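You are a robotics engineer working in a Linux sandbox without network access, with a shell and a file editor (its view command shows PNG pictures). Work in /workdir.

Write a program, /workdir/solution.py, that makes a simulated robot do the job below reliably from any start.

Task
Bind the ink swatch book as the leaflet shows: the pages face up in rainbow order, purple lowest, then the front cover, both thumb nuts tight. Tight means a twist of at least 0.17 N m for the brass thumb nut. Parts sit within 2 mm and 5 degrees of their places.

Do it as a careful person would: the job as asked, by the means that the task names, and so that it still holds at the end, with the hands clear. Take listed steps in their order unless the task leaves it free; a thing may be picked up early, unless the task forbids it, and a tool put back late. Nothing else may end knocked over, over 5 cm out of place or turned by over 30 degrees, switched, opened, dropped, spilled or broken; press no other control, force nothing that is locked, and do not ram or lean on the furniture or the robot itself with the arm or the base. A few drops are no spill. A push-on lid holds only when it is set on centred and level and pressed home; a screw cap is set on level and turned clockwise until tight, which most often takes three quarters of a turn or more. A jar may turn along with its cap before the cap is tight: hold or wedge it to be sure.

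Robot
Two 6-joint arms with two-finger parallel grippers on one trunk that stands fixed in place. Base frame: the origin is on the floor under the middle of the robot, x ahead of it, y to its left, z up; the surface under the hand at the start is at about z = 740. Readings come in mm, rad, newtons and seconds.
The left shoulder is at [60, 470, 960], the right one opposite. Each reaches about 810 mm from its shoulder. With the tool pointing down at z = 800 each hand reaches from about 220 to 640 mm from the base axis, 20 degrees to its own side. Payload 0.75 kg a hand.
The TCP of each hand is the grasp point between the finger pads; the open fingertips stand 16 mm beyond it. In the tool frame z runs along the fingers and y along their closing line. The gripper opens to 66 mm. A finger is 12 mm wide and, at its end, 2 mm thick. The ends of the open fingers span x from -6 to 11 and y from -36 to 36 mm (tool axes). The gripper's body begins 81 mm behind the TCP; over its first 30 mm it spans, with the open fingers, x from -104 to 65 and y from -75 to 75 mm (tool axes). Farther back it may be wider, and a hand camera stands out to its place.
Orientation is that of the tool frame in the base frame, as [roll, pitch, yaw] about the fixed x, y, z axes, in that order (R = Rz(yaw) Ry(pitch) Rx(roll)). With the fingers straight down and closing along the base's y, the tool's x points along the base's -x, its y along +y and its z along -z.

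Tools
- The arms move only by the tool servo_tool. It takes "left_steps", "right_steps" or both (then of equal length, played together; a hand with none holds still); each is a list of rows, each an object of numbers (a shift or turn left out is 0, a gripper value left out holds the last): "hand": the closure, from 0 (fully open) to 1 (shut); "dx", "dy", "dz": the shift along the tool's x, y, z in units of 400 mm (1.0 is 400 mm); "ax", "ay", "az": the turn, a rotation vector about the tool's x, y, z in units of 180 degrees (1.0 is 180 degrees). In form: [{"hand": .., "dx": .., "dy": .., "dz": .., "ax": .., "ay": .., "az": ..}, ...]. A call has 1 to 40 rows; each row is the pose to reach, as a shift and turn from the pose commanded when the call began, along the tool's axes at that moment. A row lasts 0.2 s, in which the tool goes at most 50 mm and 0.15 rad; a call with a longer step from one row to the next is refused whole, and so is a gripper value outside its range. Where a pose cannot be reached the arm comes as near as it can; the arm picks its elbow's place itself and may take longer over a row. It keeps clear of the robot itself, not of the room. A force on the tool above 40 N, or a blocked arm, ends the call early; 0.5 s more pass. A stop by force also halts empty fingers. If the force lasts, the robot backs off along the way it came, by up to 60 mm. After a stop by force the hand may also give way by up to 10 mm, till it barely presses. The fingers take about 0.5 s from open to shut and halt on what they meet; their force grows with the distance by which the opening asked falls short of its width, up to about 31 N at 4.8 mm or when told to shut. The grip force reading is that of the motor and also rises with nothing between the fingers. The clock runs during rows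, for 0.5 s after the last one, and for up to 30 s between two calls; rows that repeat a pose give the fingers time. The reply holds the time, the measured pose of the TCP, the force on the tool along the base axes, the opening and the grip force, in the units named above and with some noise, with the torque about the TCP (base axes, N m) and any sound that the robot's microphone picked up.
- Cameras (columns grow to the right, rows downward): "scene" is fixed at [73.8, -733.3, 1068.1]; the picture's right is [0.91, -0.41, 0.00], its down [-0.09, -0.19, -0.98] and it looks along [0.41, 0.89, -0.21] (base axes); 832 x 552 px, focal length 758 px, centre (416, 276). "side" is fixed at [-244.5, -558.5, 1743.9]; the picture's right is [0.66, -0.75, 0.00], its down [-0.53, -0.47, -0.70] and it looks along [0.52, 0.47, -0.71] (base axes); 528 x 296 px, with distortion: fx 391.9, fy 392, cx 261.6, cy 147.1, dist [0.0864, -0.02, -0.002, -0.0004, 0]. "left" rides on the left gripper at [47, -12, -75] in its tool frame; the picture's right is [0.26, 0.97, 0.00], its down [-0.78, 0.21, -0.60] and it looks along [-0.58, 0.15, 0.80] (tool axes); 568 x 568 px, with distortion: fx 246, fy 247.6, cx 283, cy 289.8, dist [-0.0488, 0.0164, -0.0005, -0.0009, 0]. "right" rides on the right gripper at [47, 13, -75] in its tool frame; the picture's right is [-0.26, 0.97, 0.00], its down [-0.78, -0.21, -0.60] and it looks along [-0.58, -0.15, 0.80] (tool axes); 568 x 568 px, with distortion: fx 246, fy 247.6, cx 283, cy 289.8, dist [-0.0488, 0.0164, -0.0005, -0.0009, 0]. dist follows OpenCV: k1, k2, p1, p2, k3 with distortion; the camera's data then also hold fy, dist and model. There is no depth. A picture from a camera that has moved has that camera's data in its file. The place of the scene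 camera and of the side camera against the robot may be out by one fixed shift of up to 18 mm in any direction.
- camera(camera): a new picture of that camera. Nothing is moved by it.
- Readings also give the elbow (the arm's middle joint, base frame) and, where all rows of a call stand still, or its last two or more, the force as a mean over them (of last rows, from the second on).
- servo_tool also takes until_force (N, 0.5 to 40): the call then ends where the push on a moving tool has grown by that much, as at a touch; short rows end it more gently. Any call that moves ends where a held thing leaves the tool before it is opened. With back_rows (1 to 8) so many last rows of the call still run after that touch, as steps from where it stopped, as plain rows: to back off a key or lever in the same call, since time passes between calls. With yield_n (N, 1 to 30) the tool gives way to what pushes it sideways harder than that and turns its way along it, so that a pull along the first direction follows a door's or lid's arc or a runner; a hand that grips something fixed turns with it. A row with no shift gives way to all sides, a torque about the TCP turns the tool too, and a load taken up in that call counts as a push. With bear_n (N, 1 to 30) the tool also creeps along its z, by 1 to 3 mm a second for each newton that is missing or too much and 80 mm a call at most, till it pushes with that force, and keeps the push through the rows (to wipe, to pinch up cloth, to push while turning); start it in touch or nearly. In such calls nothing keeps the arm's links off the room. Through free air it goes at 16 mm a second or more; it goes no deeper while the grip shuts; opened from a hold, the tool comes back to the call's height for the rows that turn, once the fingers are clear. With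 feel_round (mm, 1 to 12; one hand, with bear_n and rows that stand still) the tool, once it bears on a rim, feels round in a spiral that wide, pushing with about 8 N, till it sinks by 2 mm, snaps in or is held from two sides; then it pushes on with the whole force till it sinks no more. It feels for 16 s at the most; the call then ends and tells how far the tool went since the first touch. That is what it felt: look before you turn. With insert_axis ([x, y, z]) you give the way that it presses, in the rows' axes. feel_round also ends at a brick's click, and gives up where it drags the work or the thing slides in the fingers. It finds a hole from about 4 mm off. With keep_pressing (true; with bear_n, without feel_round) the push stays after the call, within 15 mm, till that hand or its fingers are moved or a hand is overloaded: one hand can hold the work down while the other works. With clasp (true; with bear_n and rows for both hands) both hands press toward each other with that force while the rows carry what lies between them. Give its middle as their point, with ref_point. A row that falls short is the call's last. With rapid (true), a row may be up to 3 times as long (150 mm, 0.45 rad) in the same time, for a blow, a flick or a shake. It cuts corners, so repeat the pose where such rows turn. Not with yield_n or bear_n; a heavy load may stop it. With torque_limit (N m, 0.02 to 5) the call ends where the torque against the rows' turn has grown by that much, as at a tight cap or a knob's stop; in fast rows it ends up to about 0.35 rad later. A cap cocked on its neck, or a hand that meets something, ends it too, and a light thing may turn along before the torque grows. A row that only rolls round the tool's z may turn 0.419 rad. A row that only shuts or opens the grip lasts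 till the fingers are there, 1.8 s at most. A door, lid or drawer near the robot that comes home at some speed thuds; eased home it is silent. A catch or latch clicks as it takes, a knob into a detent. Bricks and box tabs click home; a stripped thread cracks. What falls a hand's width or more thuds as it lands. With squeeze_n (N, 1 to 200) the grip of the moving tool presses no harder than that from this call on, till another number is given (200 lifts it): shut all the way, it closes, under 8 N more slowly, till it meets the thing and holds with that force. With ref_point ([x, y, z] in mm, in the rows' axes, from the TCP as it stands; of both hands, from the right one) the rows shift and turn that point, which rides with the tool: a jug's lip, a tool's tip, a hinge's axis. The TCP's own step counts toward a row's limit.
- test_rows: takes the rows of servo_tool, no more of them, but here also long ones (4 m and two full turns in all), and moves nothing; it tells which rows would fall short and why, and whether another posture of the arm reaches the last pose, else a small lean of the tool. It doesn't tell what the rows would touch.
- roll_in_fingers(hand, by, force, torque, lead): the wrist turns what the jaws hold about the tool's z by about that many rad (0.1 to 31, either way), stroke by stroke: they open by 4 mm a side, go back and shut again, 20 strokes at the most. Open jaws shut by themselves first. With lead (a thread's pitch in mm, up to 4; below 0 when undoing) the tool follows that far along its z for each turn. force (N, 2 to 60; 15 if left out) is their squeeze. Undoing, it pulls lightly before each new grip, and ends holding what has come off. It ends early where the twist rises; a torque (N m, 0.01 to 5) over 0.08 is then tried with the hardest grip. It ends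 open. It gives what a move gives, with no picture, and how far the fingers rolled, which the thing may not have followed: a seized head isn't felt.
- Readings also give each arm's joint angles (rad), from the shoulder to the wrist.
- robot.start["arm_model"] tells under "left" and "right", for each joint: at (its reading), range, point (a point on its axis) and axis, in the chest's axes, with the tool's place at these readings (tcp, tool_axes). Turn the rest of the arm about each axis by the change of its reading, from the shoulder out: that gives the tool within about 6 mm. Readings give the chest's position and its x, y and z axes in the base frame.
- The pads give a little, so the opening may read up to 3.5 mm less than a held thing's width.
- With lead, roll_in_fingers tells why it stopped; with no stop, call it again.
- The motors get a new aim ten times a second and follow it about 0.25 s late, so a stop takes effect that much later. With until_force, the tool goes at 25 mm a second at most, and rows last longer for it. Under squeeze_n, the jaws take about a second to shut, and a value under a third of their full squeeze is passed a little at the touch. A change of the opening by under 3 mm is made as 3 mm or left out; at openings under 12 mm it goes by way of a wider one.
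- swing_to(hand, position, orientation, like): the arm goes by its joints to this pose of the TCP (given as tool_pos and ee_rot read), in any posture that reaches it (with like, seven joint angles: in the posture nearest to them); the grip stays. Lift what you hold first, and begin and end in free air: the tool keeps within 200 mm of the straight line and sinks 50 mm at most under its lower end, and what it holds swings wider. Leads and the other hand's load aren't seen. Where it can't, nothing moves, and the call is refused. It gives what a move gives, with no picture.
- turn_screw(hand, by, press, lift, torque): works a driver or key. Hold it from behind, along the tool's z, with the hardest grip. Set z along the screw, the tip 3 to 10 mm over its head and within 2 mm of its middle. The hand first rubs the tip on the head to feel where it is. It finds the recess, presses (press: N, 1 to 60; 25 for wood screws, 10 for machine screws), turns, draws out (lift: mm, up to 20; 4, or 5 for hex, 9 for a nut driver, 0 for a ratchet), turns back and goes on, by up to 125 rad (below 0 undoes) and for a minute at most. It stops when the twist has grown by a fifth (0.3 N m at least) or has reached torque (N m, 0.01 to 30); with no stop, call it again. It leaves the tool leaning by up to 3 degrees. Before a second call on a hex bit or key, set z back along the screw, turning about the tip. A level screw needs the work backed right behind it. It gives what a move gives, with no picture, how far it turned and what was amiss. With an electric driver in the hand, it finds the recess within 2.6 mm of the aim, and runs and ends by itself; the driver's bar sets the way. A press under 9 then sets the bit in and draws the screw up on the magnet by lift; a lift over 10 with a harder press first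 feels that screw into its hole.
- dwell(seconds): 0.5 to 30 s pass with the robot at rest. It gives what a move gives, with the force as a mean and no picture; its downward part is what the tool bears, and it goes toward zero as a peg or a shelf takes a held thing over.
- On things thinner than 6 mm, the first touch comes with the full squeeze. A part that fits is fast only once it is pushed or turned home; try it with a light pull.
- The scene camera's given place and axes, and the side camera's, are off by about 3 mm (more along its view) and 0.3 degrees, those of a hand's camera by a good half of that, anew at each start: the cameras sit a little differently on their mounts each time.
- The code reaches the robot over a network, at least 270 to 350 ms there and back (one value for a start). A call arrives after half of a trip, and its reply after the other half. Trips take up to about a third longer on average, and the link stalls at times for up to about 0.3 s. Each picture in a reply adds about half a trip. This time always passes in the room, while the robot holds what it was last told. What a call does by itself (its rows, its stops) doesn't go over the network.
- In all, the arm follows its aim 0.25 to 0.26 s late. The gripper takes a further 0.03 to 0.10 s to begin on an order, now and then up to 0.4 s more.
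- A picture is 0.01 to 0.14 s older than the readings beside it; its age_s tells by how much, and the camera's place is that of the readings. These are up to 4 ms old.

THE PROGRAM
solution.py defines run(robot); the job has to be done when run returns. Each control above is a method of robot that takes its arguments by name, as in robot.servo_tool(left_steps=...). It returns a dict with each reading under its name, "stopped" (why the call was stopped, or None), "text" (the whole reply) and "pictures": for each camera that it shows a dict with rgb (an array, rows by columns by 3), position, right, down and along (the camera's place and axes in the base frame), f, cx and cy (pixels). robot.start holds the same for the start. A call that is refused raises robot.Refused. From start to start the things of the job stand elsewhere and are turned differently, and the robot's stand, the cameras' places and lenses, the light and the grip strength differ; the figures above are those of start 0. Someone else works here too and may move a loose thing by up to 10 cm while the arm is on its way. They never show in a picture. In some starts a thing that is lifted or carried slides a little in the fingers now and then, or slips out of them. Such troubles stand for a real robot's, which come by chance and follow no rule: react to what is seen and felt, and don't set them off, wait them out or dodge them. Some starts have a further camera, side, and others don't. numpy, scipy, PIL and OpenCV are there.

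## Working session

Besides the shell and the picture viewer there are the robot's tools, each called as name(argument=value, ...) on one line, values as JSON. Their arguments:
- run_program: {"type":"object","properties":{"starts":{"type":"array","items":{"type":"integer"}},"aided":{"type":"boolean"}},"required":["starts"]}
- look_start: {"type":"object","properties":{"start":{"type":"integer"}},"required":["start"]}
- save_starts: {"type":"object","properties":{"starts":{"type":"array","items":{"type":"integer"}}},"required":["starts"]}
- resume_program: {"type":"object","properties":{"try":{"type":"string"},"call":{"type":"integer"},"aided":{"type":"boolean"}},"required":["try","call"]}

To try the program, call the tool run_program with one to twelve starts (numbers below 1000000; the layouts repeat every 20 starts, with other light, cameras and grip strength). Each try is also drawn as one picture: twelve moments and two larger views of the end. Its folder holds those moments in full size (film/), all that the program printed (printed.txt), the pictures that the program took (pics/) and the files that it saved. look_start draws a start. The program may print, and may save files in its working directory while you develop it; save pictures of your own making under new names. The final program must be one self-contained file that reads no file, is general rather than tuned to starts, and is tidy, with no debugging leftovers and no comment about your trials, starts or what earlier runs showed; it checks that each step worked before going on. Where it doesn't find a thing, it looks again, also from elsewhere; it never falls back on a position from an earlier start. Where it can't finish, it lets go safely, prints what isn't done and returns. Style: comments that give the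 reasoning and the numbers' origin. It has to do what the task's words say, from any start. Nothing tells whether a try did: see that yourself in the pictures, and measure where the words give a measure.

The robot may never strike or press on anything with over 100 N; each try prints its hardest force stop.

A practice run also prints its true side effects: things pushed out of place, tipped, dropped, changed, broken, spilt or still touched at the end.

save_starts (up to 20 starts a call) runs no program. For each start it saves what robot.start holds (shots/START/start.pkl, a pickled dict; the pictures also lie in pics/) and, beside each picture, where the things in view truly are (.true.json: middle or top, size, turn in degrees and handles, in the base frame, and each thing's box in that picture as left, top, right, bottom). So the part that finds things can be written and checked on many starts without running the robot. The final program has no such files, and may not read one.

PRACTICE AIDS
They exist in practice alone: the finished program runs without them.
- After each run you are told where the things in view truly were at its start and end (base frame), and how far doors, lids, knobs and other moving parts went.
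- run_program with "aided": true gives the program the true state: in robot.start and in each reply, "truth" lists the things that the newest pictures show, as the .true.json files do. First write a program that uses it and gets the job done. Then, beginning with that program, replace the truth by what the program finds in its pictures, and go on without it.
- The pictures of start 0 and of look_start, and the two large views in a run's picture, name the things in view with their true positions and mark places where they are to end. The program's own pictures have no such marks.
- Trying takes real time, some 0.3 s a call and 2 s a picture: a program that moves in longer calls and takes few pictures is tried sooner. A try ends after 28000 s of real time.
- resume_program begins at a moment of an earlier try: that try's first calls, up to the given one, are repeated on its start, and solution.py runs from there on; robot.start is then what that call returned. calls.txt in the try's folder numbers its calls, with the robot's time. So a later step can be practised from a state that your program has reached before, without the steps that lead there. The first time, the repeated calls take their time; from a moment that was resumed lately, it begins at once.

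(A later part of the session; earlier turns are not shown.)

```bash
cd /workdir && cat dev/c_job.py
```

```text
# ------------------------------------------------------------------------------------- the grips
DOWN = pose(R=np.diag([1., -1., -1.]))
NUT_SEAT = np.array([2.8, 0., TIP[2] - KNURL_H / 2])  # the place of a nut's waist: amid the pads
NUT_OPENING = 44.
FINGER_ENDS = TIP + lattice([0], (OPENING / 2, -OPENING / 2), [0])
LEANS = np.arange(-32, 43, 2) * DEG  # at either end the gripper's body is 25 mm over the finger ends


def page_grip(side, along, lean, slant):
    """The tool's pose in a page's frame, pinching its long edges; the rest is narrower than the page.

    The grip's place along the page, its lean about the closing line and a slight slant across the
    page all bring the wrist nearer to the shoulder. The finger ends reach 1.5 mm under the page.
    """
    R = rot((0, slant, 0)) @ rot(UP * side * np.pi / 2) @ DOWN[:3, :3] @ rot((0, -lean, 0))
    depth = THICK + 1.5 + 16 * abs(slant) - TIP_HALF * np.sin(abs(lean))
    return pose((0, along, -depth), R) @ pose(-TIP)


# At a slant of 9 degrees the lower finger comes down to the board.
CHOICES = lattice((1, -1), range(-52, 53, 4), range(-12, 37, 3), (0, -5, 5, -9, 9)) * (1, 1, DEG, DEG)
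GRIPS = np.array([page_grip(*choice) for choice in CHOICES])
AWKWARD = ((CHOICES[:, 1:] / (45, 28 * DEG, 7 * DEG)) ** 2).sum(1)
OUTLINE = box(-32, HALF_X, -HALF_Y, HALF_Y, ANY, 6)[:, :3]  # of a page with its tab
# A page may be laid on a rest askew and off its middle, as long as the rest bears its centre.
ON_REST = [(flat(rot(UP * turn) @ (0, shift, 0), turn), 0.8 + abs(turn) + abs(shift) / 40)
           for turn, shift in lattice(np.array([0, -20, 20]) * DEG, (0, -12, 12))]


def page_grips(page):
    """The grips for a page as it lies. If one long edge is up, the fingers still close level."""
    roll = np.arctan2(page[2, 0], page[2, 2])
    return inv(page) @ raised(page @ pose(R=rot((0, roll, 0))), -HALF_X * abs(page[2, 0])) @ GRIPS


def pinch(waist, heading, lean):
    """The tool's pose round a nut, leaning about the level line on which the fingers close."""
    return flat(waist, heading) @ DOWN @ pose(R=rot((0, -lean, 0))) @ pose(-NUT_SEAT)


def nut_grip(arm, top, turn=0., lean=0.):
    """The pinch of an upright nut, leaning by at least lean, or as far as a well bent arm needs."""
    waist = top + NUT_WAIST
    T = pinch(waist, arm.heading(waist) - turn, lean)
    return arm.leaned(T, waist, T[:3, 1], spare=11.)


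def lean_of(T):
    return np.pi - tilt_of(T)


def footprint(T, width, opening, margin=5.5):
    """For any tool poses, points round the fingers' ends as they close from an opening to a width."""
    side = np.linspace(width / 2 + 2, opening / 2 + 1 + margin, 4)
    return apply_all(T, lattice(np.linspace(-1, 1, 4) * (TIP_HALF + margin), np.r_[side, -side], [0]) + TIP)


def hull(opening):
    """Points all through the widening space that the fingers sweep, and 8 mm under the gripper's body."""
    x, y, back = lattice((-1, 0, 1), np.linspace(-1, 1, 7), (14, 22, 32, 44, 58, 72)).T
    fingers = np.c_[x * (TIP_HALF + 0.45 * back), y * (opening / 2 + 2 + 0.45 * back), -back] + TIP
    return np.r_[fingers, lattice(np.linspace(-104, 65, 11), range(-75, 76, 15), [-73])]


# --------------------------------------------------------------------------------------- the job
CLEAR = 100.  # TCP over the board while travelling: posts 49, fingers and nut 22, the arm's sag 16
SQUEEZE, HARDEST = 12., 200.  # the first holds a page firmly; a harder pinch levers it out of level
# The twist to be read: 0.17 as asked, 0.04 of the wrist's friction, and a margin for noise of 0.02.
# The pads slip on the knurl at about 0.014 for each newton, so a weak grip has to do with less margin.
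TWISTS = (0.33, 0.29, 0.26, 0.23)
SEARCH = [(0, 0), (-40, 130), (-40, -130), (-90, 0), (50, 0), (0, 250), (0, -250), (50, 130), (50, -130),
          (-130, 190), (-130, -190), (-160, 60), (-160, -60)]
ASIDE = [(0, 0), (0, 0), (-1.3, 0), (1.3, 0), (0, 1.3), (0, -1.3)]  # the aim at a post, miss by miss


class Job:
    def __init__(self, robot):
        self.arms = [Arm(robot, side) for side in ('left', 'right')]
        self.map = Map(self.arms)
        self.rests = {}        # by name, the mark where each page was found: its rest
        self.stack = []        # names of the pages on the posts
        self.nuts = []         # the poses of loose nuts
        self.fastened = []     # the holes with a tight nut on them
        self.lost = {}         # by name, the spot under the hand when a part slipped out
        self.snags = []        # where the finger ends were in grips that have just failed
        self.misses = 0        # how often the part in turn has missed the posts
        self.out = set(self.arms)  # arms that are not parked
        self.briefed = set()   # arms that have seen the book from close by
        self.load = None       # (arm, name, its pose in the tool, where it came from)
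        # A picture with nothing to fit to can also end a step, with an empty or singular array.
        self.failures = (Trouble, robot.Refused, IndexError, ValueError)
        for arm in self.arms:
            self.enter(arm, arm.first)

    # What is known
    def middle(self):
        if 'book' in self.map.index:
            return self.book()[:3, 3]
        places = ([self.map.marks[i][:3] for i in self.rests.values()]
                  or [arm.first.given[:3, 3] for arm in self.arms])
        return np.r_[(np.min(places, 0) + np.max(places, 0))[:2] / 2, self.map.board + BOOK_TOP]

    def book(self, height=0.):
        x, y, _, yaw = self.map.marks[self.map.index['book']]
        return flat((x, y, self.map.board + BOOK_TOP + height), yaw)

    def top(self):
        """Name and pose of the stack's top page, if there is one."""
        return self.stack and (self.stack[-1], self.book(THICK * len(self.stack)))

    def pages(self):
        return {name: self.map.place(name) for name in ORDER if name in self.map.index}

    def hanging(self, name):
        """The hole by which a fallen page hangs on a post (the lower one of two), or None."""
        if name not in self.map.index:
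            return None
        off = apply(self.map.place(name), HOLES - UP * THICK)[:, None] - [self.post(hole) for hole in HOLES]
        depth = np.where(norm(off[..., :2]) < 5, -off[..., 2], 0).max(1)
        return HOLES[depth.argmax()] if depth.max() > 0 else None

    def ground(self, points, lifted):
        """How high the board, or what lies on it, comes at these points, once a part is lifted."""
        boxes = [(self.book(THICK * len(self.stack)), 31, 70)]
        if self.hanging(lifted) is None:  # else the post belongs between the fingers
            boxes += [(pose(self.post(hole)), 8, 8) for hole in HOLES]
        boxes += [(raised(self.map.mark(i), -THICK), 14, 45) for i in self.rests.values()]
        boxes += [(pose(apply(nut, NUT_WAIST) + 8 * UP), NUT_R, NUT_R) for nut in self.nuts]
        for name, T in self.pages().items():
            if name != lifted:
                boxes += [(T, HALF_X, HALF_Y)] + [(T @ pose((-28, y, 0)), 4, 9) for y in [TAB[name]] if y]
        relief = np.full((800, 800), self.map.board)  # in millimetre cells round the book
        origin = self.book()[:2, 3] - 400.5
        for T, x, y in sorted(boxes, key=lambda box: box[0][2, 3]):
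            outline = apply(T, lattice((-x - 1, x + 1), (-y - 1, y + 1), [0]))[[0, 1, 3, 2], :2]
            cv2.fillConvexPoly(relief, np.int32(outline - origin), T[2, 3])
        cell = np.clip(np.int32(points[..., :2] - origin), 0, 799)
        return relief[cell[..., 1], cell[..., 0]]

    def hindrance(self, T, opening, lifted, price=np.inf):
        """Rates tool poses: bad where a grip has failed, and at a price per mm that the hull sinks in."""
        P = apply_all(T, hull(opening))
        depth = (self.ground(P, lifted) - P[..., 2]).max(-1)
        snagged = norm(apply_all(T, FINGER_ENDS[:1]) - np.reshape(self.snags, (-1, 3))) < 12
        return np.where(depth > 0, price * (abs(depth) + 3), 0) + 4 * snagged.sum(-1)

    def at_hand(self, T):
        """Parts lie within 210 mm of the book and may be moved by 100; farther off is only the leaflet."""
        return 'book' not in self.map.index or norm((T - self.book())[:2, 3]) < 310

    def nearest_arm(self, point):
        return min(self.arms, key=lambda arm: norm(arm.shoulder() - point))

    # Looking
    def enter(self, arm, pic, expected=None, book=False):
        """Puts the parts at rest in a picture on the map, and returns their names."""
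        camera = arm.camera()
        for hole in self.fastened:
            pic.mask_nut(inv(camera) @ pose(self.seat(hole)))
        # A vague fit, as of a page with one end hidden, may be 10 % off and must not move a mark.
        fits = {name: fit for name, fit in find_pages(pic, camera, self.map.board).items()
                if self.at_hand(camera @ fit.T) and (name not in self.map.index or fit.doubt() < 0.008)}
        fits.pop(self.load and self.load[1], None)
        if expected and expected[0] not in fits:
            fits[expected[0]] = track_page(pic, inv(camera) @ expected[1], expected[0])
        if book and self.stack:
            top = fits.get(self.stack[-1])
            fits['book'] = top and track_posts(pic, top, THICK * len(self.stack))
        elif book:
            fits['book'] = ('book' in self.map.index and track_book(pic, inv(camera) @ self.book())
                            or find_book(pic, camera, self.map.board, self.middle()[:2]))
        fits = {name: fit for name, fit in fits.items() if fit}
        if book == 'anew' and 'book' in fits:
            for name in fits:
                self.map.forget(name)
        self.map.add(arm, fits)
        for name in fits:
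            if name == 'book' or name in self.stack:
                self.map.fix_height(name, BOOK_TOP + THICK * ['book', *self.stack].index(name))
                continue
            rest = self.map.mark(self.rests.setdefault(name, self.map.index[name]))
            if norm(gap(rest, self.map.place(name)) * (1, 1, 1, 100, 100, 100)) < 25:
                self.rests[name] = self.map.index[name]  # the latest look is the best
                self.map.fix_height(name, PAGE_TOP)
        return set(fits)

    def view(self, arm, point, distance=120., turn=0.):
        T = flat(point, arm.heading(point) - turn) @ DOWN @ pose((0, 0, -distance))
        self.travel(arm, arm.leaned(T, point, spare=5.))
        return arm.picture()

    def search(self, what, spots, found):
        """Looks at the given spots and then all over the board, until found(arm, picture)."""
        for turn in (0., 0.9):
            for k in range(-len(spots), len(SEARCH)):
                spot = spots[k] if k < 0 else self.middle() + (*SEARCH[k], 0)
                arm = self.nearest_arm(spot)
                if found(arm, self.view(arm, spot, turn=turn * arm.sense)):
                    return True
        raise Trouble(f'{what} is nowhere to be seen')

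    def brief(self, arm):
        """Two close looks at the book from different sides."""
        good = 0
        for turn in (0., 0.8, -0.8, 0.4):
            pic = self.view(arm, self.book()[:3, 3], 85., turn * arm.sense)
            good += 'book' in self.enter(arm, pic, self.top(), book=True)
            if good == 2:
                self.briefed.add(arm)
                return
        self.seek_book()
        raise Trouble('the book is not where it was')

    def rehearse(self, arm, grip):
        """Looks at the book from the very posture of threading, where the arm's remaining errors cancel."""
        if arm not in self.briefed:
            self.brief(arm)
        page = self.book(POST_H + 25)
        self.travel(arm, arm.leaned(page @ grip, page[:3, 3]))
        if 'book' not in self.enter(arm, arm.picture(), self.top(), book=True):
            self.brief(arm)

    def seek_book(self):
        return self.search('the book', [], lambda arm, pic: 'book' in self.enter(arm, pic, book=True))

    # Moving
    def travel(self, arm, T):
        """Goes to a pose by way of the clear height, once the other arm is out of the way."""
        for other in self.out - {arm}:
            self.park(other)
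        self.out.add(arm)
        level = self.map.board + CLEAR

        def above(T):
            T = raised(T, max(level - T[2, 3], 0))
            return arm.joints(arm.leaned(T, T[:3, 3]))
        arm.move(arm.ascent(level - 25) + [above(arm.tool()), above(T)] + [arm.joints(T)] * 2)

    def park(self, arm):
        """In front of its own shoulder, well over anything on the table."""
        spot = arm.shoulder() * (1, 0.85, 1) + (280, 0, 0)
        high = raised(arm.tool(), max(self.map.board + 170 - arm.tool()[2, 3], 0))
        arm.move(arm.ascent(self.map.board + 75) + [arm.joints(arm.leaned(high, high[:3, 3])),
                                                  arm.joints(flat(spot, arm.heading(spot)) @ DOWN)])
        self.out.discard(arm)

    def come_down(self, arm, T, opening, lifted, tolerance, press=0.):
        """Approaches a pose next to the work, then sinks the last 5 mm, or as far as there is room."""
        floor = self.ground(footprint(T, arm.width, opening, 3.), lifted).max() - press
        T = raised(T, max(floor - lowest_tip(T, max(arm.width, opening)), 0))
        arm.approach(raised(T, 5), tolerance)
        arm.lower(arm.tool()[2, 3] - T[2, 3])

    # Handling any part
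    def grasp(self, arm, name, part, T, width, squeeze):
        """Shuts the fingers at T on a part lying at the pose part, and lifts it."""
        self.snags += list(apply(T, FINGER_ENDS))
        hole = self.hanging(name)
        # On the board the finger ends have to be right down; on the stack they must not take a second page.
        self.come_down(arm, T, width, name, 1., press=1. if hole is None else -0.5)
        arm.shut(squeeze)
        self.map.forget(name)
        if not 0.7 * width < arm.width < width + 3.5:
            raise Trouble(f'the grip on the {name} part reads {arm.width} mm')
        self.load = (arm, name, inv(T) @ part, part)
        if hole is not None:
            page = self.check_load()
            arm.glide([self.drawn_up(page, hole, part / 8) @ inv(self.load[2]) for part in range(1, 9)])
        arm.move(arm.ascent(T[2, 3] + 45))
        self.check_load()
        self.snags = []

    def drawn_up(self, page, hole, part=1.):
        """A hanging page part of the way up its post, levelled as it goes: the hole jams at 19 degrees."""
        pivot = apply(page, hole)
        rise = self.post(hole)[2] + THICK + 3 - pivot[2]
        return raised(turn_about(pivot, part * np.cross(page[:3, 2], UP)) @ page, part * rise)

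    def check_load(self):
        """Measures how the part sits in the fingers now; returns its pose in the base frame."""
        arm, name, held, source = self.load
        pic = arm.picture()
        if arm.width < 15:
            raise Trouble(f'the {name} part has slipped out')
        fit = track_held(pic, arm.mount(), held, name)
< truncated lines 288-390 >
...ost, stop = np.where(askew, np.inf, take + thread), None
        for (offset, toll), rest in product(ON_REST, map(self.map.mark, self.rests.values())):
            there = rest @ offset
            free = self.ground(apply(there, OUTLINE), name).max() < there[2, 3] - 1.5
            if free and take.min() / 2 + toll < cost.min():  # a mere hand-over needs less care: half
                via = ((take + self.grip_costs(name, there, grips)) / 2 + toll
                       + (AWKWARD + self.grip_costs(name, there) + thread).min())
                if via.min() < cost.min():
                    cost, stop = via, there
        a, g = np.unravel_index(cost.argmin(), cost.shape)
        return (self.arms[a], grips[g], stop) if cost[a, g] < np.inf else None

    def shove(self, name, page):
        """Pushes a wedged page half its length on, with the shut fingers against one of its ends."""
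        options = []
        for x, y, heading, lean in lattice((0, -12, 12), (HALF_Y, -HALF_Y), range(0, 360, 30), (0, 15, 30)):
            push = -HALF_Y * unit(page[:3, 1] * (y, y, 0))
            T = pinch(apply(page, (x, y, -1)), heading * DEG, lean * DEG)  # the ends 3 mm under the page
            track = np.array([pose(push * part) @ T for part in np.linspace(-0.25, 1, 6)])
            rise = max(self.ground(footprint(track, 0, 0, 2.), name).max() + 1 - lowest_tip(T, 0), 0)
            ahead = self.ground(apply(page, OUTLINE) + push, name).mean() - self.map.board
            cost = rise + ahead / 3 + abs(x) / 12 + lean / 30 + self.hindrance(track, 0, name).max()
            options += [(cost + arm.effort(track).max(), arm, raised(track[0], rise), push)
                        for arm in self.arms if rise < 5]
        cost, arm, T, push = min(options, key=lambda option: option[0], default=[np.inf] * 4)
        if cost == np.inf or self.hanging(name) is not None:  # a post would drag the book along
            raise Trouble(f'the {name} page can be neither taken nor pushed')
        self.map.forget(name)
        self.travel(arm, raised(T, 60))
        arm.shut(SQUEEZE)
        try:
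            arm.approach(raised(T, 20))
            self.come_down(arm, T, 0., name, 1.5)
            arm.glide([pose(push * part) @ arm.tool() for part in np.linspace(0, 1.25, 20)[1:]])
        finally:  # the fingers must not open down there
            arm.move(arm.ascent(T[2, 3] + 60))
        arm.open()

    def bind(self, name):
        """Brings a page one stage nearer to the stack; True once it is seen lying there."""
        seat = (name, self.book(THICK * (len(self.stack) + 1)))
        if name not in self.map.index:
            spots = self.lost.pop(name, []) + [T[:3, 3] for n, T in self.map.latest.items() if n == name]
            self.search(f'the {name} page', spots, lambda arm, pic: name in self.enter(arm, pic))
        page = self.map.place(name)
        # The holes have 0.6 mm of play; a page that is 2.5 mm off is not on the posts.
        if norm(apply(page, HOLES) - apply(seat[1], HOLES)).max() < 2.5:
            self.stack.append(name)
            self.map.fix_height(name, BOOK_TOP + THICK * len(self.stack))
            return True
        plan = self.plan(name, page)
        if not plan:  # a look from afar or past a finger may have misled
            self.map.forget(name)
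            arm = self.nearest_arm(page[:3, 3])
            if name in self.enter(arm, self.view(arm, page[:3, 3], 85.), (name, page)):
                if not self.plan(name, self.map.place(name)):
                    self.shove(name, self.map.place(name))
            return False
        arm, grip, stop = plan
        if stop is None:
            self.rehearse(arm, grip)
            page = self.map.place(name)
        self.travel(arm, arm.leaned(raised(page @ grip, 45), page[:3, 3]))
        arm.approach(arm.leaned(raised(page @ grip, 22), page[:3, 3]))
        if name not in self.enter(arm, arm.picture(), (name, page)):
            self.map.forget(name)
            return False
        page, planned = self.map.place(name), page
        if norm(apply(page, HOLES) - apply(planned, HOLES)).max() > 12:
            return False
        self.grasp(arm, name, page, arm.leaned(page @ grip, page[:3, 3]), 2 * HALF_X, SQUEEZE)
        if stop is not None:
            self.put_down(stop)
            seat = (name, stop)
        else:
            self.slide_on(THICK, HOLES - UP * THICK, lambda: self.book(POST_H))
            # The finger ends would land on the stack before the page does: it drops the last bit.
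            room = min(lowest_tip(arm.tool(), arm.width), (arm.tool() @ self.load[2])[2, 3] - THICK)
            arm.lower(room - (seat[1][2, 3] - THICK) - 1.2)
            self.release()
        arm.move(arm.ascent(arm.tool()[2, 3] + 45))
        self.enter(arm, arm.picture(), seat)
        return False

    # The nuts
    def post(self, hole, height=POST_H):
        return apply(self.book(height), hole)

    def seat(self, hole):
        """Where a nut's top is when it is screwed home; it starts 6.5 mm higher."""
        return self.post(hole, THICK * len(ORDER) + NUT_H)

    def seated(self, top, hole):
        return top is not None and top[2] < self.seat(hole)[2] + 3

    def nut_on(self, arm, pic, hole):
        """Where the top of the nut on this post is seen, or None."""
        fit = track_nut(pic, inv(arm.camera()) @ pose(self.seat(hole) + 3.5 * UP), 4.5)
        return fit and (arm.camera() @ fit.T)[:3, 3]

    def spot_nuts(self, arm, pic):
        """Notes the loose nuts in a picture; a nut cannot lie deeper than what is under it."""
        self.enter(arm, pic)
        self.nuts = []
        for fit in find_nuts(pic, arm.camera(), self.book()[:3, 3]):
            nut = arm.camera() @ fit.T
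            waist = apply(nut, [NUT_WAIST])
            if waist[0, 2] > self.ground(waist, None)[0]:
                self.nuts.append(nut)
        return self.nuts

    def pinch_costs(self, arm, T, opening):
        """A nut may lie right beside the book, so here the hull's margin may be used up."""
        ends = apply_all(T, TIP[None])[..., 0, 2]
        blocked = self.ground(footprint(T, 2 * NUT_R, opening), None).max(-1) - ends
        return arm.effort(T) + np.maximum(blocked, 0) + self.hindrance(T, opening, None, 2.)

    def plan_nut(self, arm, nut, tip):
        """Arm and tool pose to take a nut with, and whether it can then go straight to the post.

        For that it is taken with the lean that the post's arm needs at the tip. A nut that is hemmed
        in or has fallen over is taken by either arm, leaning any way, to be laid down better.
        """
        if not fallen(nut):
            turns = np.arange(-90, 91, 7.5) * DEG
            lean = lean_of(nut_grip(arm, tip + NUT_H * UP))
            T = np.array([nut_grip(arm, nut[:3, 3], turn, lean) for turn in turns])
            cost = self.pinch_costs(arm, T, NUT_OPENING) + np.abs(turns)
            if cost.min() < 5:
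                return arm, T[cost.argmin()], True
        ways = lattice(np.arange(0, 360, 6) * DEG, LEANS)
        T = np.array([pinch(apply(nut, NUT_WAIST), *way) for way in ways])
        x, y, z = (nut[:3, 2] @ T[:, :3, :3]).T  # the nut's axis in the tool
        upright = np.abs(np.arctan2(-x, -z) - LEANS.mean())  # how far from a middling lean it stands up
        cost = 10 * np.maximum(upright - np.ptp(LEANS) / 2, 0) + upright + 10 * np.abs(y)
        cost = np.array([cost + self.pinch_costs(arm, T, NUT_OPENING) for arm in self.arms])
        if cost.min() == np.inf:
            raise Trouble('the nut is out of reach')
        a, g = np.unravel_index(cost.argmin(), cost.shape)
        return self.arms[a], T[g], False

    def inspect_nut(self, arm, nut, grip):
        """The pose of a nut as seen from just over its grip."""
        waist = apply(nut, NUT_WAIST)
        self.travel(arm, arm.leaned(raised(grip, 50), waist))
        arm.open(NUT_OPENING)
        arm.approach(arm.leaned(raised(grip, 24), waist))
        pic = arm.picture()
        self.enter(arm, pic)
        fit = nut_at(pic, arm.camera(), waist, nut[:3, :3], 12.)
        if not fit:
            self.lost['nut'] = [waist]
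            raise Trouble('the nut is no longer where it was')
        return arm.camera() @ fit.T

    def right_nut(self):
        """Lays the held nut on the bare board before the book, as upright as the tool can lean.

        From upside down that takes two goes, by way of its rim.
        """
        arm, _, held, source = self.load
        lean = np.clip(np.arctan2(-held[0, 2], -held[2, 2]), LEANS[0], LEANS[-1])
        spots = apply(self.book(NUT_R - BOOK_TOP), lattice((-100, -80), range(-60, 61, 30), [0]))
        bare = [p for p in spots if self.ground(ring(p, 25., ANY)[:, :3], None).max() == self.map.board]
        headings = np.arange(0, 360, 15) * DEG
        T = np.array([pinch(p, heading, lean) for p in bare or [source[:3, 3]] for heading in headings])
        part = T[self.pinch_costs(arm, T, OPENING).argmin()] @ held
        self.put_down(raised(part, self.map.board - apply(part, NUT_PARTS)[..., 2].min()))
        self.lost['nut'] = [part[:3, 3]]

    def fetch_nut(self, arm, hole):
        """Sets the handiest loose nut on a post, or else lays it where and how it can be taken."""
        tip = self.post(hole)
        spots = self.lost.pop('nut', []) + [nut[:3, 3] for nut in self.nuts]
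        self.search('a loose nut', spots, self.spot_nuts)
        self.nuts.sort(key=lambda nut: (fallen(nut), norm(nut[:3, 3] - tip)))
        seen = self.nuts.pop(0)
        for _ in range(3):  # the close look may show that it lies another way
            nut = seen
            taker, grip, straight = self.plan_nut(arm, nut, tip)
            nut = nut if fallen(nut) else flat(nut[:3, 3], yaw_of(grip))
            seen = self.inspect_nut(taker, nut, grip)
            if not fallen(inv(nut) @ seen):
                break
        else:
            raise Trouble('it is not clear how the nut lies')
        shift = pose(apply(seen, NUT_WAIST) - apply(nut, NUT_WAIST))
        self.grasp(taker, 'nut', shift @ nut, shift @ grip, 2 * NUT_R, HARDEST)
        if straight:
            self.slide_on(NUT_H, [-UP * NUT_H], lambda: flat(self.post(hole), arm.heading(tip)))
            self.release(NUT_OPENING)
        else:
            self.right_nut()

    def stroke(self, arm, top):
        """The tool poses of one clockwise stroke round a post, slow enough to stop in time.

        Where the tool has to lean to get there, it swings round the post's axis for as far as
        the lean has to grow by 3.5 degrees at most, which the pads give way to.
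        """
        lean = lean_of(nut_grip(arm, top))
        half = min(np.arccos(lean / (lean + 3.5 * DEG)), 52 * DEG)
        return [nut_grip(arm, top, turn) for turn in np.arange(-half, half, 0.05)]

    def tighten(self, arm, path, goal):
        """Turns on in small steps until the twist, read at rest, passes the goal; returns its peak."""
        twists, peak = [0.], 0.
        for q in path:
            arm.move([q] * 3)
            twists.append(arm.moment[2])
            peak = max(peak, np.mean(twists[-2:]))
            if peak > goal:
                break
        return peak

    def screw(self, arm, hole, top):
        """Turns the nut down, 1 mm a turn, in strokes; True once it has taken the full twist.

        It runs down under a light grip. Once that meets resistance, the hardest grip takes over.
        The soft arm sinks by up to 7 mm in a stroke, and a finger end would wedge between the cover and
        the knurl of a high nut. So the ends aim 1 mm above that gap, and 6 mm or more over the cover.
        """
        axis = self.seat(hole)
        arm.open(NUT_OPENING)
        home, turns, goals, tops = False, 0., list(TWISTS), []
        while turns < 10:  # 6.5 are due
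            axis[2] = max(top[2] + 1, self.seat(hole)[2] + 2)
            poses = self.stroke(arm, axis)
            path = np.array([arm.joints(T) for T in poses])
            arm.approach(poses[0], 1., onward=path[6] - path[0])
            turns += 0.05 * len(path) / (2 * np.pi)
            top = self.nut_on(arm, arm.picture(), hole)
            if top is None:
                raise Trouble('the nut is not to be seen on its post')
            # The sagging arm drags the loose board a little with each stroke: aim against that drift.
            tops.append(top)
            drift = (top - tops[0])[:2]
            axis[:2] = top[:2] - 1.6 * drift / max(norm(drift), 0.7)
            if norm((apply(arm.tool(), NUT_SEAT) - top)[:2]) > 2.7:  # the pads are 4.75 to either side
                continue
            arm.shut(HARDEST if home else SQUEEZE)
            if abs(arm.width - 2 * NUT_R) > 3.5:
                raise Trouble('the fingers have missed the nut')
            path = path[1:] + arm.aim - path[0]
            peak = self.tighten(arm, path, goals[0]) if home else 0.
            resisted = peak > 0.12 if home else arm.play(path, torque_limit=0.15)
            arm.open(NUT_OPENING)
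            if peak > goals[0]:
                print(f'The twist on the nut read {peak:.2f} N m.')
                return True
            if peak > goals[-1]:
                goals.pop(0)
            home = (resisted or turns > 8) and self.seated(top, hole)
        return False

    def fasten(self, hole):
        """Sets a nut on a post unless one is there, and screws it home; True once it is tight."""
        arm = self.nearest_arm(self.post(hole))
        self.travel(arm, raised(nut_grip(arm, self.post(hole)), 60))
        arm.approach(raised(nut_grip(arm, self.post(hole)), 42))
        pic = arm.picture()
        top = self.nut_on(arm, pic, hole)
        if top is None:
            # The board is loose and creeps while a nut is turned: older looks no longer count.
            if 'book' not in self.enter(arm, pic, self.top(), book='anew'):
                self.brief(arm)
            self.fetch_nut(arm, hole)
            return False
        tight = self.screw(arm, hole, top)
        arm.move(arm.ascent(self.seat(hole)[2] + 40))
        if tight and self.seated(self.nut_on(arm, arm.picture(), hole), hole):
            self.fastened.append(hole)
            return True
        return False


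def run(robot):
    job = Job(robot)
    left = [f'the {name} page' for name in ORDER[:-1]] + ['the cover', 'one nut', 'the other nut']
    try:
        job.persist(job.seek_book)
        for step, what in [(job.bind, name) for name in ORDER] + [(job.fasten, hole) for hole in HOLES]:
            job.persist(step, what)
            print('Done:', left.pop(0))
    except job.failures as trouble:
        print(f'Giving up on {left[0]}: {trouble}. Not done:', ', '.join(left))
        job.recover()
    for arm in job.arms:
        try:
            job.park(arm)
        except job.failures as trouble:
            print(f'The {arm.side} arm is not parked: {trouble}')
```

```bash
cd /workdir && cat dev/b_arm.py
```

```text
# -------------------------------------------------------------------------------------- the arms
JOINTS = [0, 1, 3, 4, 5, 6]         # the third of the seven angles read is a dummy
WRIST = np.array([0., 0., -199.7])  # where the three wrist axes meet in the arm model
STRETCH, REACH = 606., 596.         # shoulder to wrist: with a straight elbow, and as far as is steady
LOWEST = 10 * DEG                   # the upper arm's least slope: its joint stops at 8.7 degrees
OPENING = 66.
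# The command a joint swallows when it reverses: twice its friction over its stiffness.
PLAY = np.array([.007, .034, .017, .012, .014, .014])
MOST_LAG = np.array([.02, .04, .07, .04, .05, .04])  # what friction and sag together can come to
BACK_OFF = 15.  # the run-up of an approach
TOUCH = 8.      # friction alone shows as up to 3 N of upward force after an approach


class Trouble(Exception):
    """A step has failed."""


def jacobian(lines, point):
    """How a point moves and turns with turns about lines, each given as direction and place."""
    return np.c_[np.cross(lines[:, 0], point - lines[:, 1]), lines[:, 0]].T


def lowest_tip(T, opening):
    ends = lattice((-TIP_HALF, TIP_HALF), (-opening / 2 - 2, opening / 2 + 2), [0]) + TIP
    return apply(T, ends)[:, 2].min()


class Arm:
    """Moves one arm by its joints. All poses are true ones unless they are called read."""

    def __init__(self, robot, side):
        self.robot, self.side = robot, side
        model = robot.start['arm_model'][side]
        chest = pose(robot.start['chest position'], axes(*robot.start['chest axes']))
        self.q0, self.range = np.array(model['at'])[JOINTS], np.array(model['range'])[JOINTS]
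        self.T0 = chest @ pose(model['tcp'], axes(*model['tool_axes']))
        self.points = apply(chest, np.array(model['point'])[JOINTS])
        self.axes = unit(np.array(model['axis'])[JOINTS] @ chest[:3, :3].T)
        # The model is rounded; the last joint has to be a pure roll about the tool's z.
        self.sense = np.sign(self.axes[5] @ self.T0[:3, 2])
        self.axes[5], self.points[5] = self.sense * self.T0[:3, 2], self.T0[:3, 3]
        # Found by the map: six joint offsets, shift and tilt at the shoulder, turn of the camera.
        self.error = np.zeros(15)
        self.lag = np.zeros(6)  # command less reading, at the end of an approach
        self.take(robot.start)
        self.aim = self.q.copy()
        # The camera sits a few mm off its given place, so it is placed by its view of the fingers.
        self.first = Picture(robot.start['pictures'][side])
        given = inv(self.read) @ self.first.given
        self.fitted_mount = inv(Fit(self.first, inv(given), finger_edges(), (14, 8, 4, 2, 2),
                                    (2.5, 2.5, 3., .003, .003, .003)).T)
        self.first.mask_fingers(self.fitted_mount, self.width)

    # Kinematics
    def chain(self, q):
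        """The model's tool pose and the lines of its joints."""
        T, lines = np.eye(4), []
        for axis, point, angle in zip(self.axes, self.points, q - self.q0):
            lines.append((T[:3, :3] @ axis, apply(T, point)))
            T = T @ turn_about(point, axis * angle)
        return T @ self.T0, np.array(lines)

    def solve(self, T, q):
        """The model's joint angles for a pose, by damped Newton steps from q."""
        scale = np.array([1, 1, 1, 200, 200, 200.])
        for _ in range(80):
            now, lines = self.chain(q)
            miss, J = scale * gap(T, now), scale[:, None] * jacobian(lines, now[:3, 3])
            if norm(miss) < 1e-3:
                break
            step = np.linalg.solve(J.T @ J + np.eye(6), J.T @ miss)
            q = q + step * min(1, 0.25 / np.abs(step).max())
            q[2] = max(q[2], 0.3)  # the elbow must not pass through straight, at 0.2
        return (q + np.pi) % (2 * np.pi) - np.pi

    def base(self):
        return pose(self.error[6:9]) @ turn_about(self.points[1], self.error[9:12])

    def shoulder(self):
        return self.points[1] + self.error[6:9]

    def mount(self):
        return pose(R=rot(self.error[12:])) @ self.fitted_mount

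    def tool(self):
        return self.base() @ self.chain(self.q + self.error[:6])[0]

    def camera(self):
        return self.tool() @ self.mount()

    def joints(self, T):
        """The angles that the joints read when the tool is at T."""
        q = self.solve(inv(self.base()) @ T, self.q + self.error[:6]) - self.error[:6]
        return np.clip(q, *self.range.T)

    def heading(self, point):
        x, y, _ = self.shoulder() - point
        return np.arctan2(y, x)

    def spare(self, T):
        """How much farther from the shoulder the wrist could be than it is at these tool poses."""
        out = T[..., :3, 3] + T[..., :3, :3] @ WRIST - self.shoulder()
        bend = LOWEST - self.error[1] - np.arcsin(unit(out)[..., 2])
        return np.minimum(REACH, STRETCH * np.cos(np.maximum(bend, 0))) - norm(out)

    def effort(self, T):
        """Rates tool poses: best with the elbow bent and the camera on the shoulder's side.

        Two things rule a pose out: a nearly straight wrist, which would spin its two roll joints,
        and a roll near its end at 3.05 rad. Upper arm and forearm are equally long.
        """
        out = T[..., :3, 3] + T[..., :3, :3] @ WRIST - self.shoulder()
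        ahead, spare = unit(out * (1, 1, 0)), self.spare(T)
        slope = np.arcsin(unit(out)[..., 2:]) - np.arccos(np.minimum(norm(out) / STRETCH, 1))[..., None]
        hinge = np.cross(np.cos(slope) * ahead + np.sin(slope) * UP, T[..., :3, 2])
        sound = (dot(hinge, np.cross(UP, ahead)) > 0.25) & (dot(unit(hinge), T[..., :3, 1]) > -0.9)
        turned = 1 + dot(ahead, unit(T[..., :3, 0] * (1, 1, 0)))
        return np.where(sound & (spare > 1), 0.2 * turned + np.maximum(1 - spare / 18, 0) ** 2, np.inf)

    def leaned(self, T, pivot, axis=None, spare=0.):
        """T, turned about a pivot just far enough toward the shoulder to come within reach."""
        if axis is None:
            axis = unit(np.cross(apply(T, WRIST) - pivot, self.shoulder() - pivot))
        for _ in range(8):
            rate = unit(apply(T, WRIST) - self.shoulder()) @ np.cross(axis, apply(T, WRIST) - pivot)
            T = turn_about(pivot, axis * np.clip(min(self.spare(T) - spare, 0) / rate, -.15, .15)) @ T
        return T

    # Moving
    def take(self, reply):
        """Keeps a reply's readings; the pose is read more finely than the joint angles."""
        def reading(name):
            return np.array(reply[f'{self.side}_{name}'], float)
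        self.read = pose(reading('tool_pos'), Rotation.from_euler('xyz', reading('ee_rot')).as_matrix())
        self.q = self.solve(self.read, reading('joint angles')[JOINTS])
        self.width, self.force, self.moment = map(reading, ('gripper_width', 'ft_force', 'moment'))

    def rows_to(self, a, b):
        """Joint angles from a to b in steps that a row may take: 50 mm, 0.15 rad, 0.419 of roll."""
        if np.array_equal(a[:5], b[:5]):
            rows = abs(b - a)[5] / 0.4
        else:
            way = [self.chain(q)[0] for q in np.linspace(a, b, 7)]
            steps = np.array([gap(A, B) for A, B in zip(way, way[1:])])
            rows = 6 * max(norm(steps[:, :3]).max() / 42, norm(steps[:, 3:]).max() / 0.13)
        return list(np.linspace(a, b, int(rows) + 2)[1:])

    def play(self, path, opening=None, **options):
        """Commands a path of joint angles; returns why it was stopped, or None."""
        path = [q for a, b in zip([self.aim, *path], path) for q in self.rows_to(a, b)]
        hand = {} if opening is None else {'hand': 1 - opening / OPENING}
        while path:
            origin = inv(self.chain(self.aim)[0])
            steps = list(takewhile(lambda S: norm(rotvec(S)) < 2.7,  # less than half a turn in a call
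                                   (origin @ self.chain(q)[0] for q in path[:40])))
            rows = [dict(zip(('dx', 'dy', 'dz', 'ax', 'ay', 'az'),
                             np.r_[S[:3, 3] / 400, rotvec(S) / np.pi].round(8).tolist()), **hand)
                    for S in steps]
            reply = self.robot.servo_tool(**{self.side + '_steps': rows}, **options)
            self.take(reply)
            if reply['stopped']:
                self.aim = self.q.copy()  # after a stop the command is the measured pose
                return reply['stopped']
            self.aim, path = path[len(steps) - 1], path[len(steps):]
        return None

    def move(self, path):
        """A path through free air: any stop means a touch, or a part lost from the fingers."""
        stopped = self.play(path)
        if stopped:
            raise Trouble(f'the {self.side} arm stopped: {stopped}')

    def ascent(self, level):
        """A path straight up to a level, if that is higher. It first takes up the joints' play."""
        high = raised(self.tool(), level - self.tool()[2, 3])
        if level < self.tool()[2, 3] + 3:
            return []
        step = self.joints(self.leaned(high, high[:3, 3])) - self.q
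        start = self.q + self.lag + PLAY * np.sign(step) * (np.abs(step) > 0.004)
        return [start + step * f for f in (0, .1, .3, .6, 1, 1)]

    def approach(self, T, tolerance=np.inf, points=(TIP,), onward=np.zeros(6)):
        """Comes down on T until these points of the tool miss their places by under tolerance.

        Friction holds each joint off its command, but by the same angle whenever it arrives from
        the same side. So the run is repeated with that lag added. Each joint arrives the way it
        is to go on: as given by onward, or else straight down. It then follows without delay.
        """
        q = self.joints(T)
        tool, lines = self.chain(q)
        back = np.linalg.solve(jacobian(lines, tool[:3, 3]), np.r_[BACK_OFF * UP, 0, 0, 0])
        free = (np.abs(back) < 0.004) & (np.abs(onward) > 0.004)
        kick = 1.4 * PLAY * np.where(free, -np.sign(onward), np.sign(back + 0.002))
        for run in range(10):
            self.move(self.ascent(T[2, 3] + BACK_OFF) + [q + self.lag + back * b + kick * k for b, k in (
                (1, 1), (1, 1), (1, .5), (1, .1), (.6, 0), (.3, 0), (0, 0), (0, 0))])
            if self.force[2] > TOUCH:
                raise Trouble(f'the {self.side} hand has met something')
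            miss = norm((apply(self.tool(), points) - apply(T, points)) * (1, 1, 0.4)).max()
            if miss > 25:  # far more than friction and sag: the arm cannot get there
                break
            # Landings scatter by about a millimetre, so a small miss is mostly chance.
            self.lag = np.clip(self.lag + (q - self.q) * np.clip(miss / 3, 0.3, 1), -MOST_LAG, MOST_LAG)
            if miss < tolerance * (1 + run / 5):
                return
        raise Trouble(f'the {self.side} arm stays {miss:.1f} mm off its aim')

    def lower(self, depth):
        """Goes on straight down after an approach, and once more if friction holds it short."""
        level = self.tool()[2, 3] - depth
        for _ in range(2):
            step = self.joints(raised(self.tool(), -depth)) - self.q
            self.move([self.aim + step * f for f in (*np.linspace(0, 1, int(abs(depth) / 3) + 2)[1:], 1)])
            depth = self.tool()[2, 3] - level
            if depth < 1.5:
                break

    def glide(self, poses):
        """Goes on through poses some 4 mm apart; each step makes up for what friction has held back."""
        path = np.array([self.joints(T) for T in poses])
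        step = path[0] - self.q
        self.move([self.q + self.lag + PLAY * np.sign(step) * (np.abs(step) > 0.002)])
        for q, step in zip(path, np.diff([self.q, *path], axis=0)):
            self.move([self.aim + step + np.clip(q - step - self.q, -0.015, 0.015)])
            if norm(self.force) > 2 * TOUCH:
                raise Trouble(f'the {self.side} hand has met something')

    def shut(self, squeeze):
        self.play([self.aim] * 2, 0., squeeze_n=squeeze)

    def open(self, opening=OPENING):
        self.play([self.aim], opening)

    def rest(self, seconds):
        self.take(self.robot.dwell(seconds=seconds))

    def picture(self):
        self.rest(0.5)  # pictures are older than readings: come to rest
        pic = Picture(self.robot.camera(camera=self.side)['pictures'][self.side])
        pic.mask_fingers(self.mount(), self.width)
        return pic


# --------------------------------------------------------------------------------------- the map
class Map:
    """Where the parts lie, solved together with the errors of both arms.

    A part at rest is a level mark: x, y, z and yaw. Seen from several postures, the marks tell
    each arm's joint offsets, and with them the tool's place to a few tenths of a millimetre.
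    """
    SPREAD = np.r_[[.05] * 6, [3.] * 3, [.005] * 3, [.003] * 3]  # of Arm.error, from the data sheet
    NOISE = np.diag(np.r_[[.3] * 3, [.003] * 3] ** 2)            # beyond a fit's own, at 120 mm

    def __init__(self, arms):
        self.arms = arms
        self.marks, self.sightings = [], []
        self.index, self.latest = {}, {}  # by name: the mark in force, and the pose last seen
        self.board, self.heights = BOARD_Z, {}  # by mark, where known: its height over the board
        self.prior = []
        for arm in arms:  # however the joints are off, the TCP is within about 8 mm of its reading
            J = jacobian(arm.chain(arm.q)[1], arm.read[:3, 3])[:3]
            self.prior.append(np.diag(self.SPREAD ** -2) + np.pad(J.T @ J / 8 ** 2, (0, 9)))

    def mark(self, i):
        return flat(self.marks[i][:3], self.marks[i][3])

    def place(self, name):
        return self.latest[name] if tilt_of(self.latest[name]) > 4 * DEG else self.mark(self.index[name])

    def forget(self, name):
        self.index.pop(name, None)

    def add(self, arm, fits):
        """Enters the fits of one picture. A part off its mark by 3 % of its distance has been moved."""
        entries = {}
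        self.sightings.append((arm, arm.q, entries))
        fresh = [name for name in fits if name not in self.index]
        for again in (False, True):
            for name in fresh:
                T = arm.camera() @ fits[name].T
                self.index[name] = len(self.marks)
                self.marks.append(np.r_[T[:3, 3], yaw_of(T)])
            entries.update({name: (self.index[name], fit) for name, fit in fits.items()})
            if fits and (fresh or not again):
                self.settle()
            self.latest.update({name: arm.camera() @ fit.T for name, fit in fits.items()})
            misses = {name: gap(self.latest[name], self.mark(self.index[name])) for name in fits}
            fresh = [name for name, miss in misses.items()
                     if norm(miss * (1, 1, 1, 0, 0, 50)) > 0.03 * norm(fits[name].T[:3, 3])]

    def fix_height(self, name, height):
        if self.index[name] not in self.heights:
            self.heights[self.index[name]] = height
            self.settle()

    def settle(self):
        for _ in range(8):
            if self.improve() < 0.1:
                break

    def improve(self):
        """One robust Gauss-Newton step for all unknowns; returns how far it moved the marks."""
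        size = 30 + 4 * len(self.marks) + 1  # the last one is the board's level
        H, g = np.eye(size) * 1e-9, np.zeros(size)
        H[-1, -1], g[-1] = 10. ** -2, (BOARD_Z - self.board) / 10 ** 2
        for i, height in self.heights.items():
            miss, J = self.marks[i][2] - self.board - height, np.zeros(size)
            J[[30 + 4 * i + 2, -1]] = 1, -1
            weight = 1 / (0.3 ** 2 + miss ** 2 / 12)
            H += weight * np.outer(J, J)
            g -= weight * J * miss
        for k, arm in enumerate(self.arms):
            own = slice(15 * k, 15 * k + 15)
            H[own, own] += self.prior[k]
            g[own] -= self.prior[k] @ arm.error
        for arm, q, entries in self.sightings:
            tool, lines = arm.chain(q + arm.error[:6])
            lines = np.r_[lines, [(axis, arm.points[1]) for axis in np.eye(3)],
                          [(axis, tool[:3, 3]) for axis in tool[:3, :3].T]]
            camera = arm.base() @ tool @ arm.mount()
            for i, fit in entries.values():
                seen = camera @ fit.T
                miss, turn = gap(seen, self.mark(i)), np.kron(np.eye(2), seen[:3, :3])
                W = np.linalg.inv(turn @ fit.cov @ turn.T + self.NOISE * (norm(fit.T[:3, 3]) / 120) ** 4)
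                W /= 1 + miss @ W @ miss / 12  # wrong fits and moved parts count for little
                J = jacobian(lines, seen[:3, 3])
                J = np.c_[J[:, :6], np.eye(6)[:, :3], J[:, 6:], -np.eye(6)[:, [0, 1, 2, 5]]]
                at = np.r_[15 * self.arms.index(arm) + np.arange(15), 30 + 4 * i + np.arange(4)]
                H[np.ix_(at, at)] += J.T @ W @ J
                g[at] -= J.T @ W @ miss
        step = np.linalg.solve(H, g)
        for arm, change in zip(self.arms, step[:30].reshape(2, 15)):
            arm.error += change
        self.marks = list(self.marks + step[30:-1].reshape(-1, 4))
        self.board += step[-1]
        return np.abs(step[30:]).max()
```

```bash
cd /workdir && sed -n 283,395p dev/c_job.py; ls runs | tail -3; ls runs/042* | head -30; cat tmp/pf.py; cat dev/x9.py dev/xp.py
```

```text
        arm, name, held, source = self.load
        pic = arm.picture()
        if arm.width < 15:
            raise Trouble(f'the {name} part has slipped out')
        fit = track_held(pic, arm.mount(), held, name)
        if not fit:
            raise Trouble(f'the {name} part cannot be made out in the fingers')
        held = arm.mount() @ fit.T
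        self.load = (arm, name, held, source)
        if name == 'nut':
            pic.mask_nut(fit.T)
        self.enter(arm, pic, name == 'nut' and self.top())
        return arm.tool() @ held

    def carrying(self, part):
        """The tool pose that puts the held part at this pose, tipped a little if reach needs it."""
        arm, _, held, _ = self.load
        return arm.leaned(part @ inv(held), part[:3, 3])

    def slide_on(self, height, holes, place):
        """Lowers the held part until the post tips are 4 mm up its holes.

        place() is the pose over the post tips; it is asked anew because each look refines the map.
        A hole catches its post from about 2 mm off. A miss levers the part in the fingers, and a
        second one would lever it out, so the part then has to be gripped anew.
        """
        arm, aim = self.load[0], pose((*ASIDE[self.misses % len(ASIDE)], height))
        self.travel(arm, self.carrying(raised(place(), height + 35)))
        arm.approach(self.carrying(raised(aim @ place(), 13)))
        self.check_load()
        arm.approach(self.carrying(raised(aim @ place(), 2.5)), 0.55, apply(self.load[2], holes))
        tips = place()[2, 3]
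        arm.lower(apply(arm.tool() @ self.load[2], holes)[:, 2].max() - tips + 7)
        if apply(self.check_load(), holes)[:, 2].max() > tips - 3.5:
            self.misses += 1
            raise Trouble(f'the {self.load[1]} part has missed the posts')
        self.misses = 0

    def put_down(self, part):
        """Lays the held part at a pose, or lets it go just above where it would not get there level."""
        arm = self.load[0]
        T = self.carrying(raised(part, 1))
        self.travel(arm, raised(T, 45))
        arm.approach(raised(T, 20))
        self.come_down(arm, T, OPENING, None, 2.)
        self.release()

    def release(self, opening=OPENING):
        arm, self.load = self.load[0], None
        arm.open(opening)

    def recover(self):
        """After a failed step: a part still in the fingers goes back where it came from."""
        if self.load:
            arm, name, held, source = self.load
            arm.rest(2.)  # empty fingers have shut by then
            if arm.width < 15:
                self.lost[name] = [(arm.tool() @ held)[:3, 3] * (1, 1, 0) + self.map.board * UP]
            else:
                try:
                    self.put_down(source)
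                except self.failures as trouble:
                    print('Could not lay the part back:', trouble)
        self.load = None
        self.briefed.clear()
        for arm in self.out:
            arm.open()

    def persist(self, step, *args):
        """Repeats a step, which starts from whatever it sees, until it reports its goal reached."""
        for _ in range(12):
            try:
                if step(*args):
                    return
            except self.failures as trouble:
                print('Trying again:', trouble)
                self.recover()
        raise Trouble('it failed again and again')

    # The pages
    def grip_costs(self, name, page, grips=GRIPS):
        """By arm and grip, how awkward it is to take a page from a pose or lay it there."""
        T = page @ grips
        under = apply(page, CHOICES[:, [1]] * (0, 1, 0) - THICK * UP)[:, 2] - HALF_X * abs(page[2, 0])
        blocked = self.ground(footprint(T, 2 * HALF_X, OPENING), name).max(1) - under
        # Where the finger ends cannot pass under the page, they have to stand square on the ground.
        oblique = CHOICES[:, 2] ** 2 + abs(CHOICES[:, 3])
        cost = 3 * np.maximum(blocked - 1.5, 0) + 10 * oblique * (blocked > -4)
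        cost += np.where(blocked > THICK, np.inf, self.hindrance(T, OPENING, name))
        if TAB[name] is not None:
            cost[np.abs(CHOICES[:, 1] - TAB[name]) < 20] = np.inf
        return np.array([cost + arm.effort(T) for arm in self.arms])

    def plan(self, name, page):
        """Arm, grip and, unless the page can go straight to the posts, a rest to lay it on first.

        That is the case if the posts are too far for a handy grip, or if the page has fallen askew or
        onto something. None if the page offers no grip.
        """
        grips = page_grips(page)
        take, hole = AWKWARD + self.grip_costs(name, page, grips), self.hanging(name)
        if hole is not None:  # taken far from that hole, it would cock on the post and lift the book
            take += [arm.effort(self.drawn_up(page, hole) @ grips) for arm in self.arms]
            take += abs(CHOICES[:, 1] - hole[1]) / 2
        thread = 2 * np.array([arm.effort(self.book(POST_H + THICK) @ GRIPS) for arm in self.arms])
        beneath = self.ground(apply(page, OUTLINE), name).max() - self.map.board
        askew = tilt_of(page) > 4 * DEG or beneath > PAGE_TOP - 1
        cost, stop = np.where(askew, np.inf, take + thread), None
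        for (offset, toll), rest in product(ON_REST, map(self.map.mark, self.rests.values())):
            there = rest @ offset
            free = self.ground(apply(there, OUTLINE), name).max() < there[2, 3] - 1.5
            if free and take.min() / 2 + toll < cost.min():  # a mere hand-over needs less care: half
                via = ((take + self.grip_costs(name, there, grips)) / 2 + toll
042_start417
042_start418
042_start419
runs/042_start400:
calls.txt
film
film.png
pics
printed.txt
solution.py

runs/042_start403:
calls.txt
film
film.png
pics
printed.txt
solution.py

runs/042_start404:
calls.txt
film
film.png
pics
printed.txt
solution.py

runs/042_start406:
calls.txt
film
film.png
pics
printed.txt
# usage: pf.py cols S rundir call[:x0,y0,size] ...   (final builds: map calls to pics through calls.txt)
import sys,glob,cv2,numpy as np
cols=int(sys.argv[1]); S=int(sys.argv[2]); d=sys.argv[3]
calls=[int(l.split()[0]) for l in open(d+'/calls.txt') if l.split()[-1]=='camera']
fs=sorted((f for f in glob.glob(d+'/pics/*.png') if not f.split('/')[-1].startswith('000')),key=lambda f:int(f.split('/')[-1].split('_')[0]))
assert len(calls)==len(fs),(len(calls),len(fs))
m=dict(zip(calls,fs)); ims=[]
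for a in sys.argv[4:]:
    p=a.split(':'); im=cv2.imread(m[int(p[0])])
    if len(p)>1: x,y,s=map(int,p[1].split(',')); im=im[y:y+s,x:x+s]
    im=cv2.resize(im,(S,S),interpolation=cv2.INTER_CUBIC); cv2.putText(im,'#'+p[0]+' '+m[int(p[0])].split('/')[-1],(5,20),0,.6,(0,255,255),2); ims.append(im)
while len(ims)%cols: ims.append(ims[0]*0)
cv2.imwrite('/workdir/tmp/a.png',np.vstack([np.hstack(ims[i:i+cols]) for i in range(0,len(ims),cols)]))
def _run(robot):
    j = restore(robot, '032_start203', 273)
    j.persist(j.fasten, HOLES[0]); print('one')
    plan, count = Job.plan_nut, [0]
    def forced(s, arm, nut, tip):
        if count[0] == 0:
            count[0] = 1
            keep = Job.pinch_costs; calls = [0]
            def pc(s, *a):
                calls[0] += 1
                return keep(s, *a) + 10 * (calls[0] == 1)
            Job.pinch_costs = pc
            try: r = plan(s, arm, nut, tip)
            finally: Job.pinch_costs = keep
        else: r = plan(s, arm, nut, tip)
        dbg('plan_nut', r[0].side, r[2], np.degrees(lean_of(r[1])))
        return r
    Job.plan_nut = forced
    j.persist(j.fasten, HOLES[1]); print('two')
    for arm in j.arms: j.park(arm)
import pickle
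np.set_printoptions(precision=2,suppress=True,linewidth=200)
class Log(list): tag=''
TABS=dict(purple=-52.5,blue=-31.5,green=-10.5,yellow=10.5,orange=31.5,red=52.5,cover=None)
LAY=dict(purple=(0,-190),blue=(88,190),green=(-88,-190),yellow=(-88,190),orange=(88,-190),red=(0,190),cover=(92,0))
def down(yaw): return Rotation.from_euler('xyz',[np.pi,0,yaw]).as_matrix()
def locate(arm,B,names,search=False):
    arm.wait(); p=arm.look(); E=np.vstack([moved(pose((*LAY[n],0)),page_edges(TABS[n])) for n in names]); best=None
    T0=inv(arm.camera(p))@B; rng=np.random.default_rng(0)
    for k in range(25 if search else 1):
        T,i=fit(p,twist(np.r_[0,0,0,rng.normal(size=3)*0.05*(k>0)])@T0,E[::3],(14,10,6,3))
        if best is None or i['inl'].sum()>best[1]['inl'].sum(): best=T,i
        if i['inl'].sum()>0.75*i['seen'].sum(): break
    T,i=fit(p,best[0],E,(4,3,2,2)); arm.correct(p,B@inv(T)); arm.log[-1]['loc']=B@inv(T)
    print('loc',i['inl'].sum(),i['seen'].sum(),arm.shift,np.degrees(rotvec(arm.skew)))
    return p
def show(arm,T,tag=''):
    D=arm.true(); r=arm.last; h=arm.side
    print(f"{tag:8s} err {(D-T)[:3,3]} {np.degrees(rotvec(D[:3,:3]@T[:3,:3].T))} F {r[h+'_ft_force']} w {arm.width} g {r[h+'_grip_force']}")
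```

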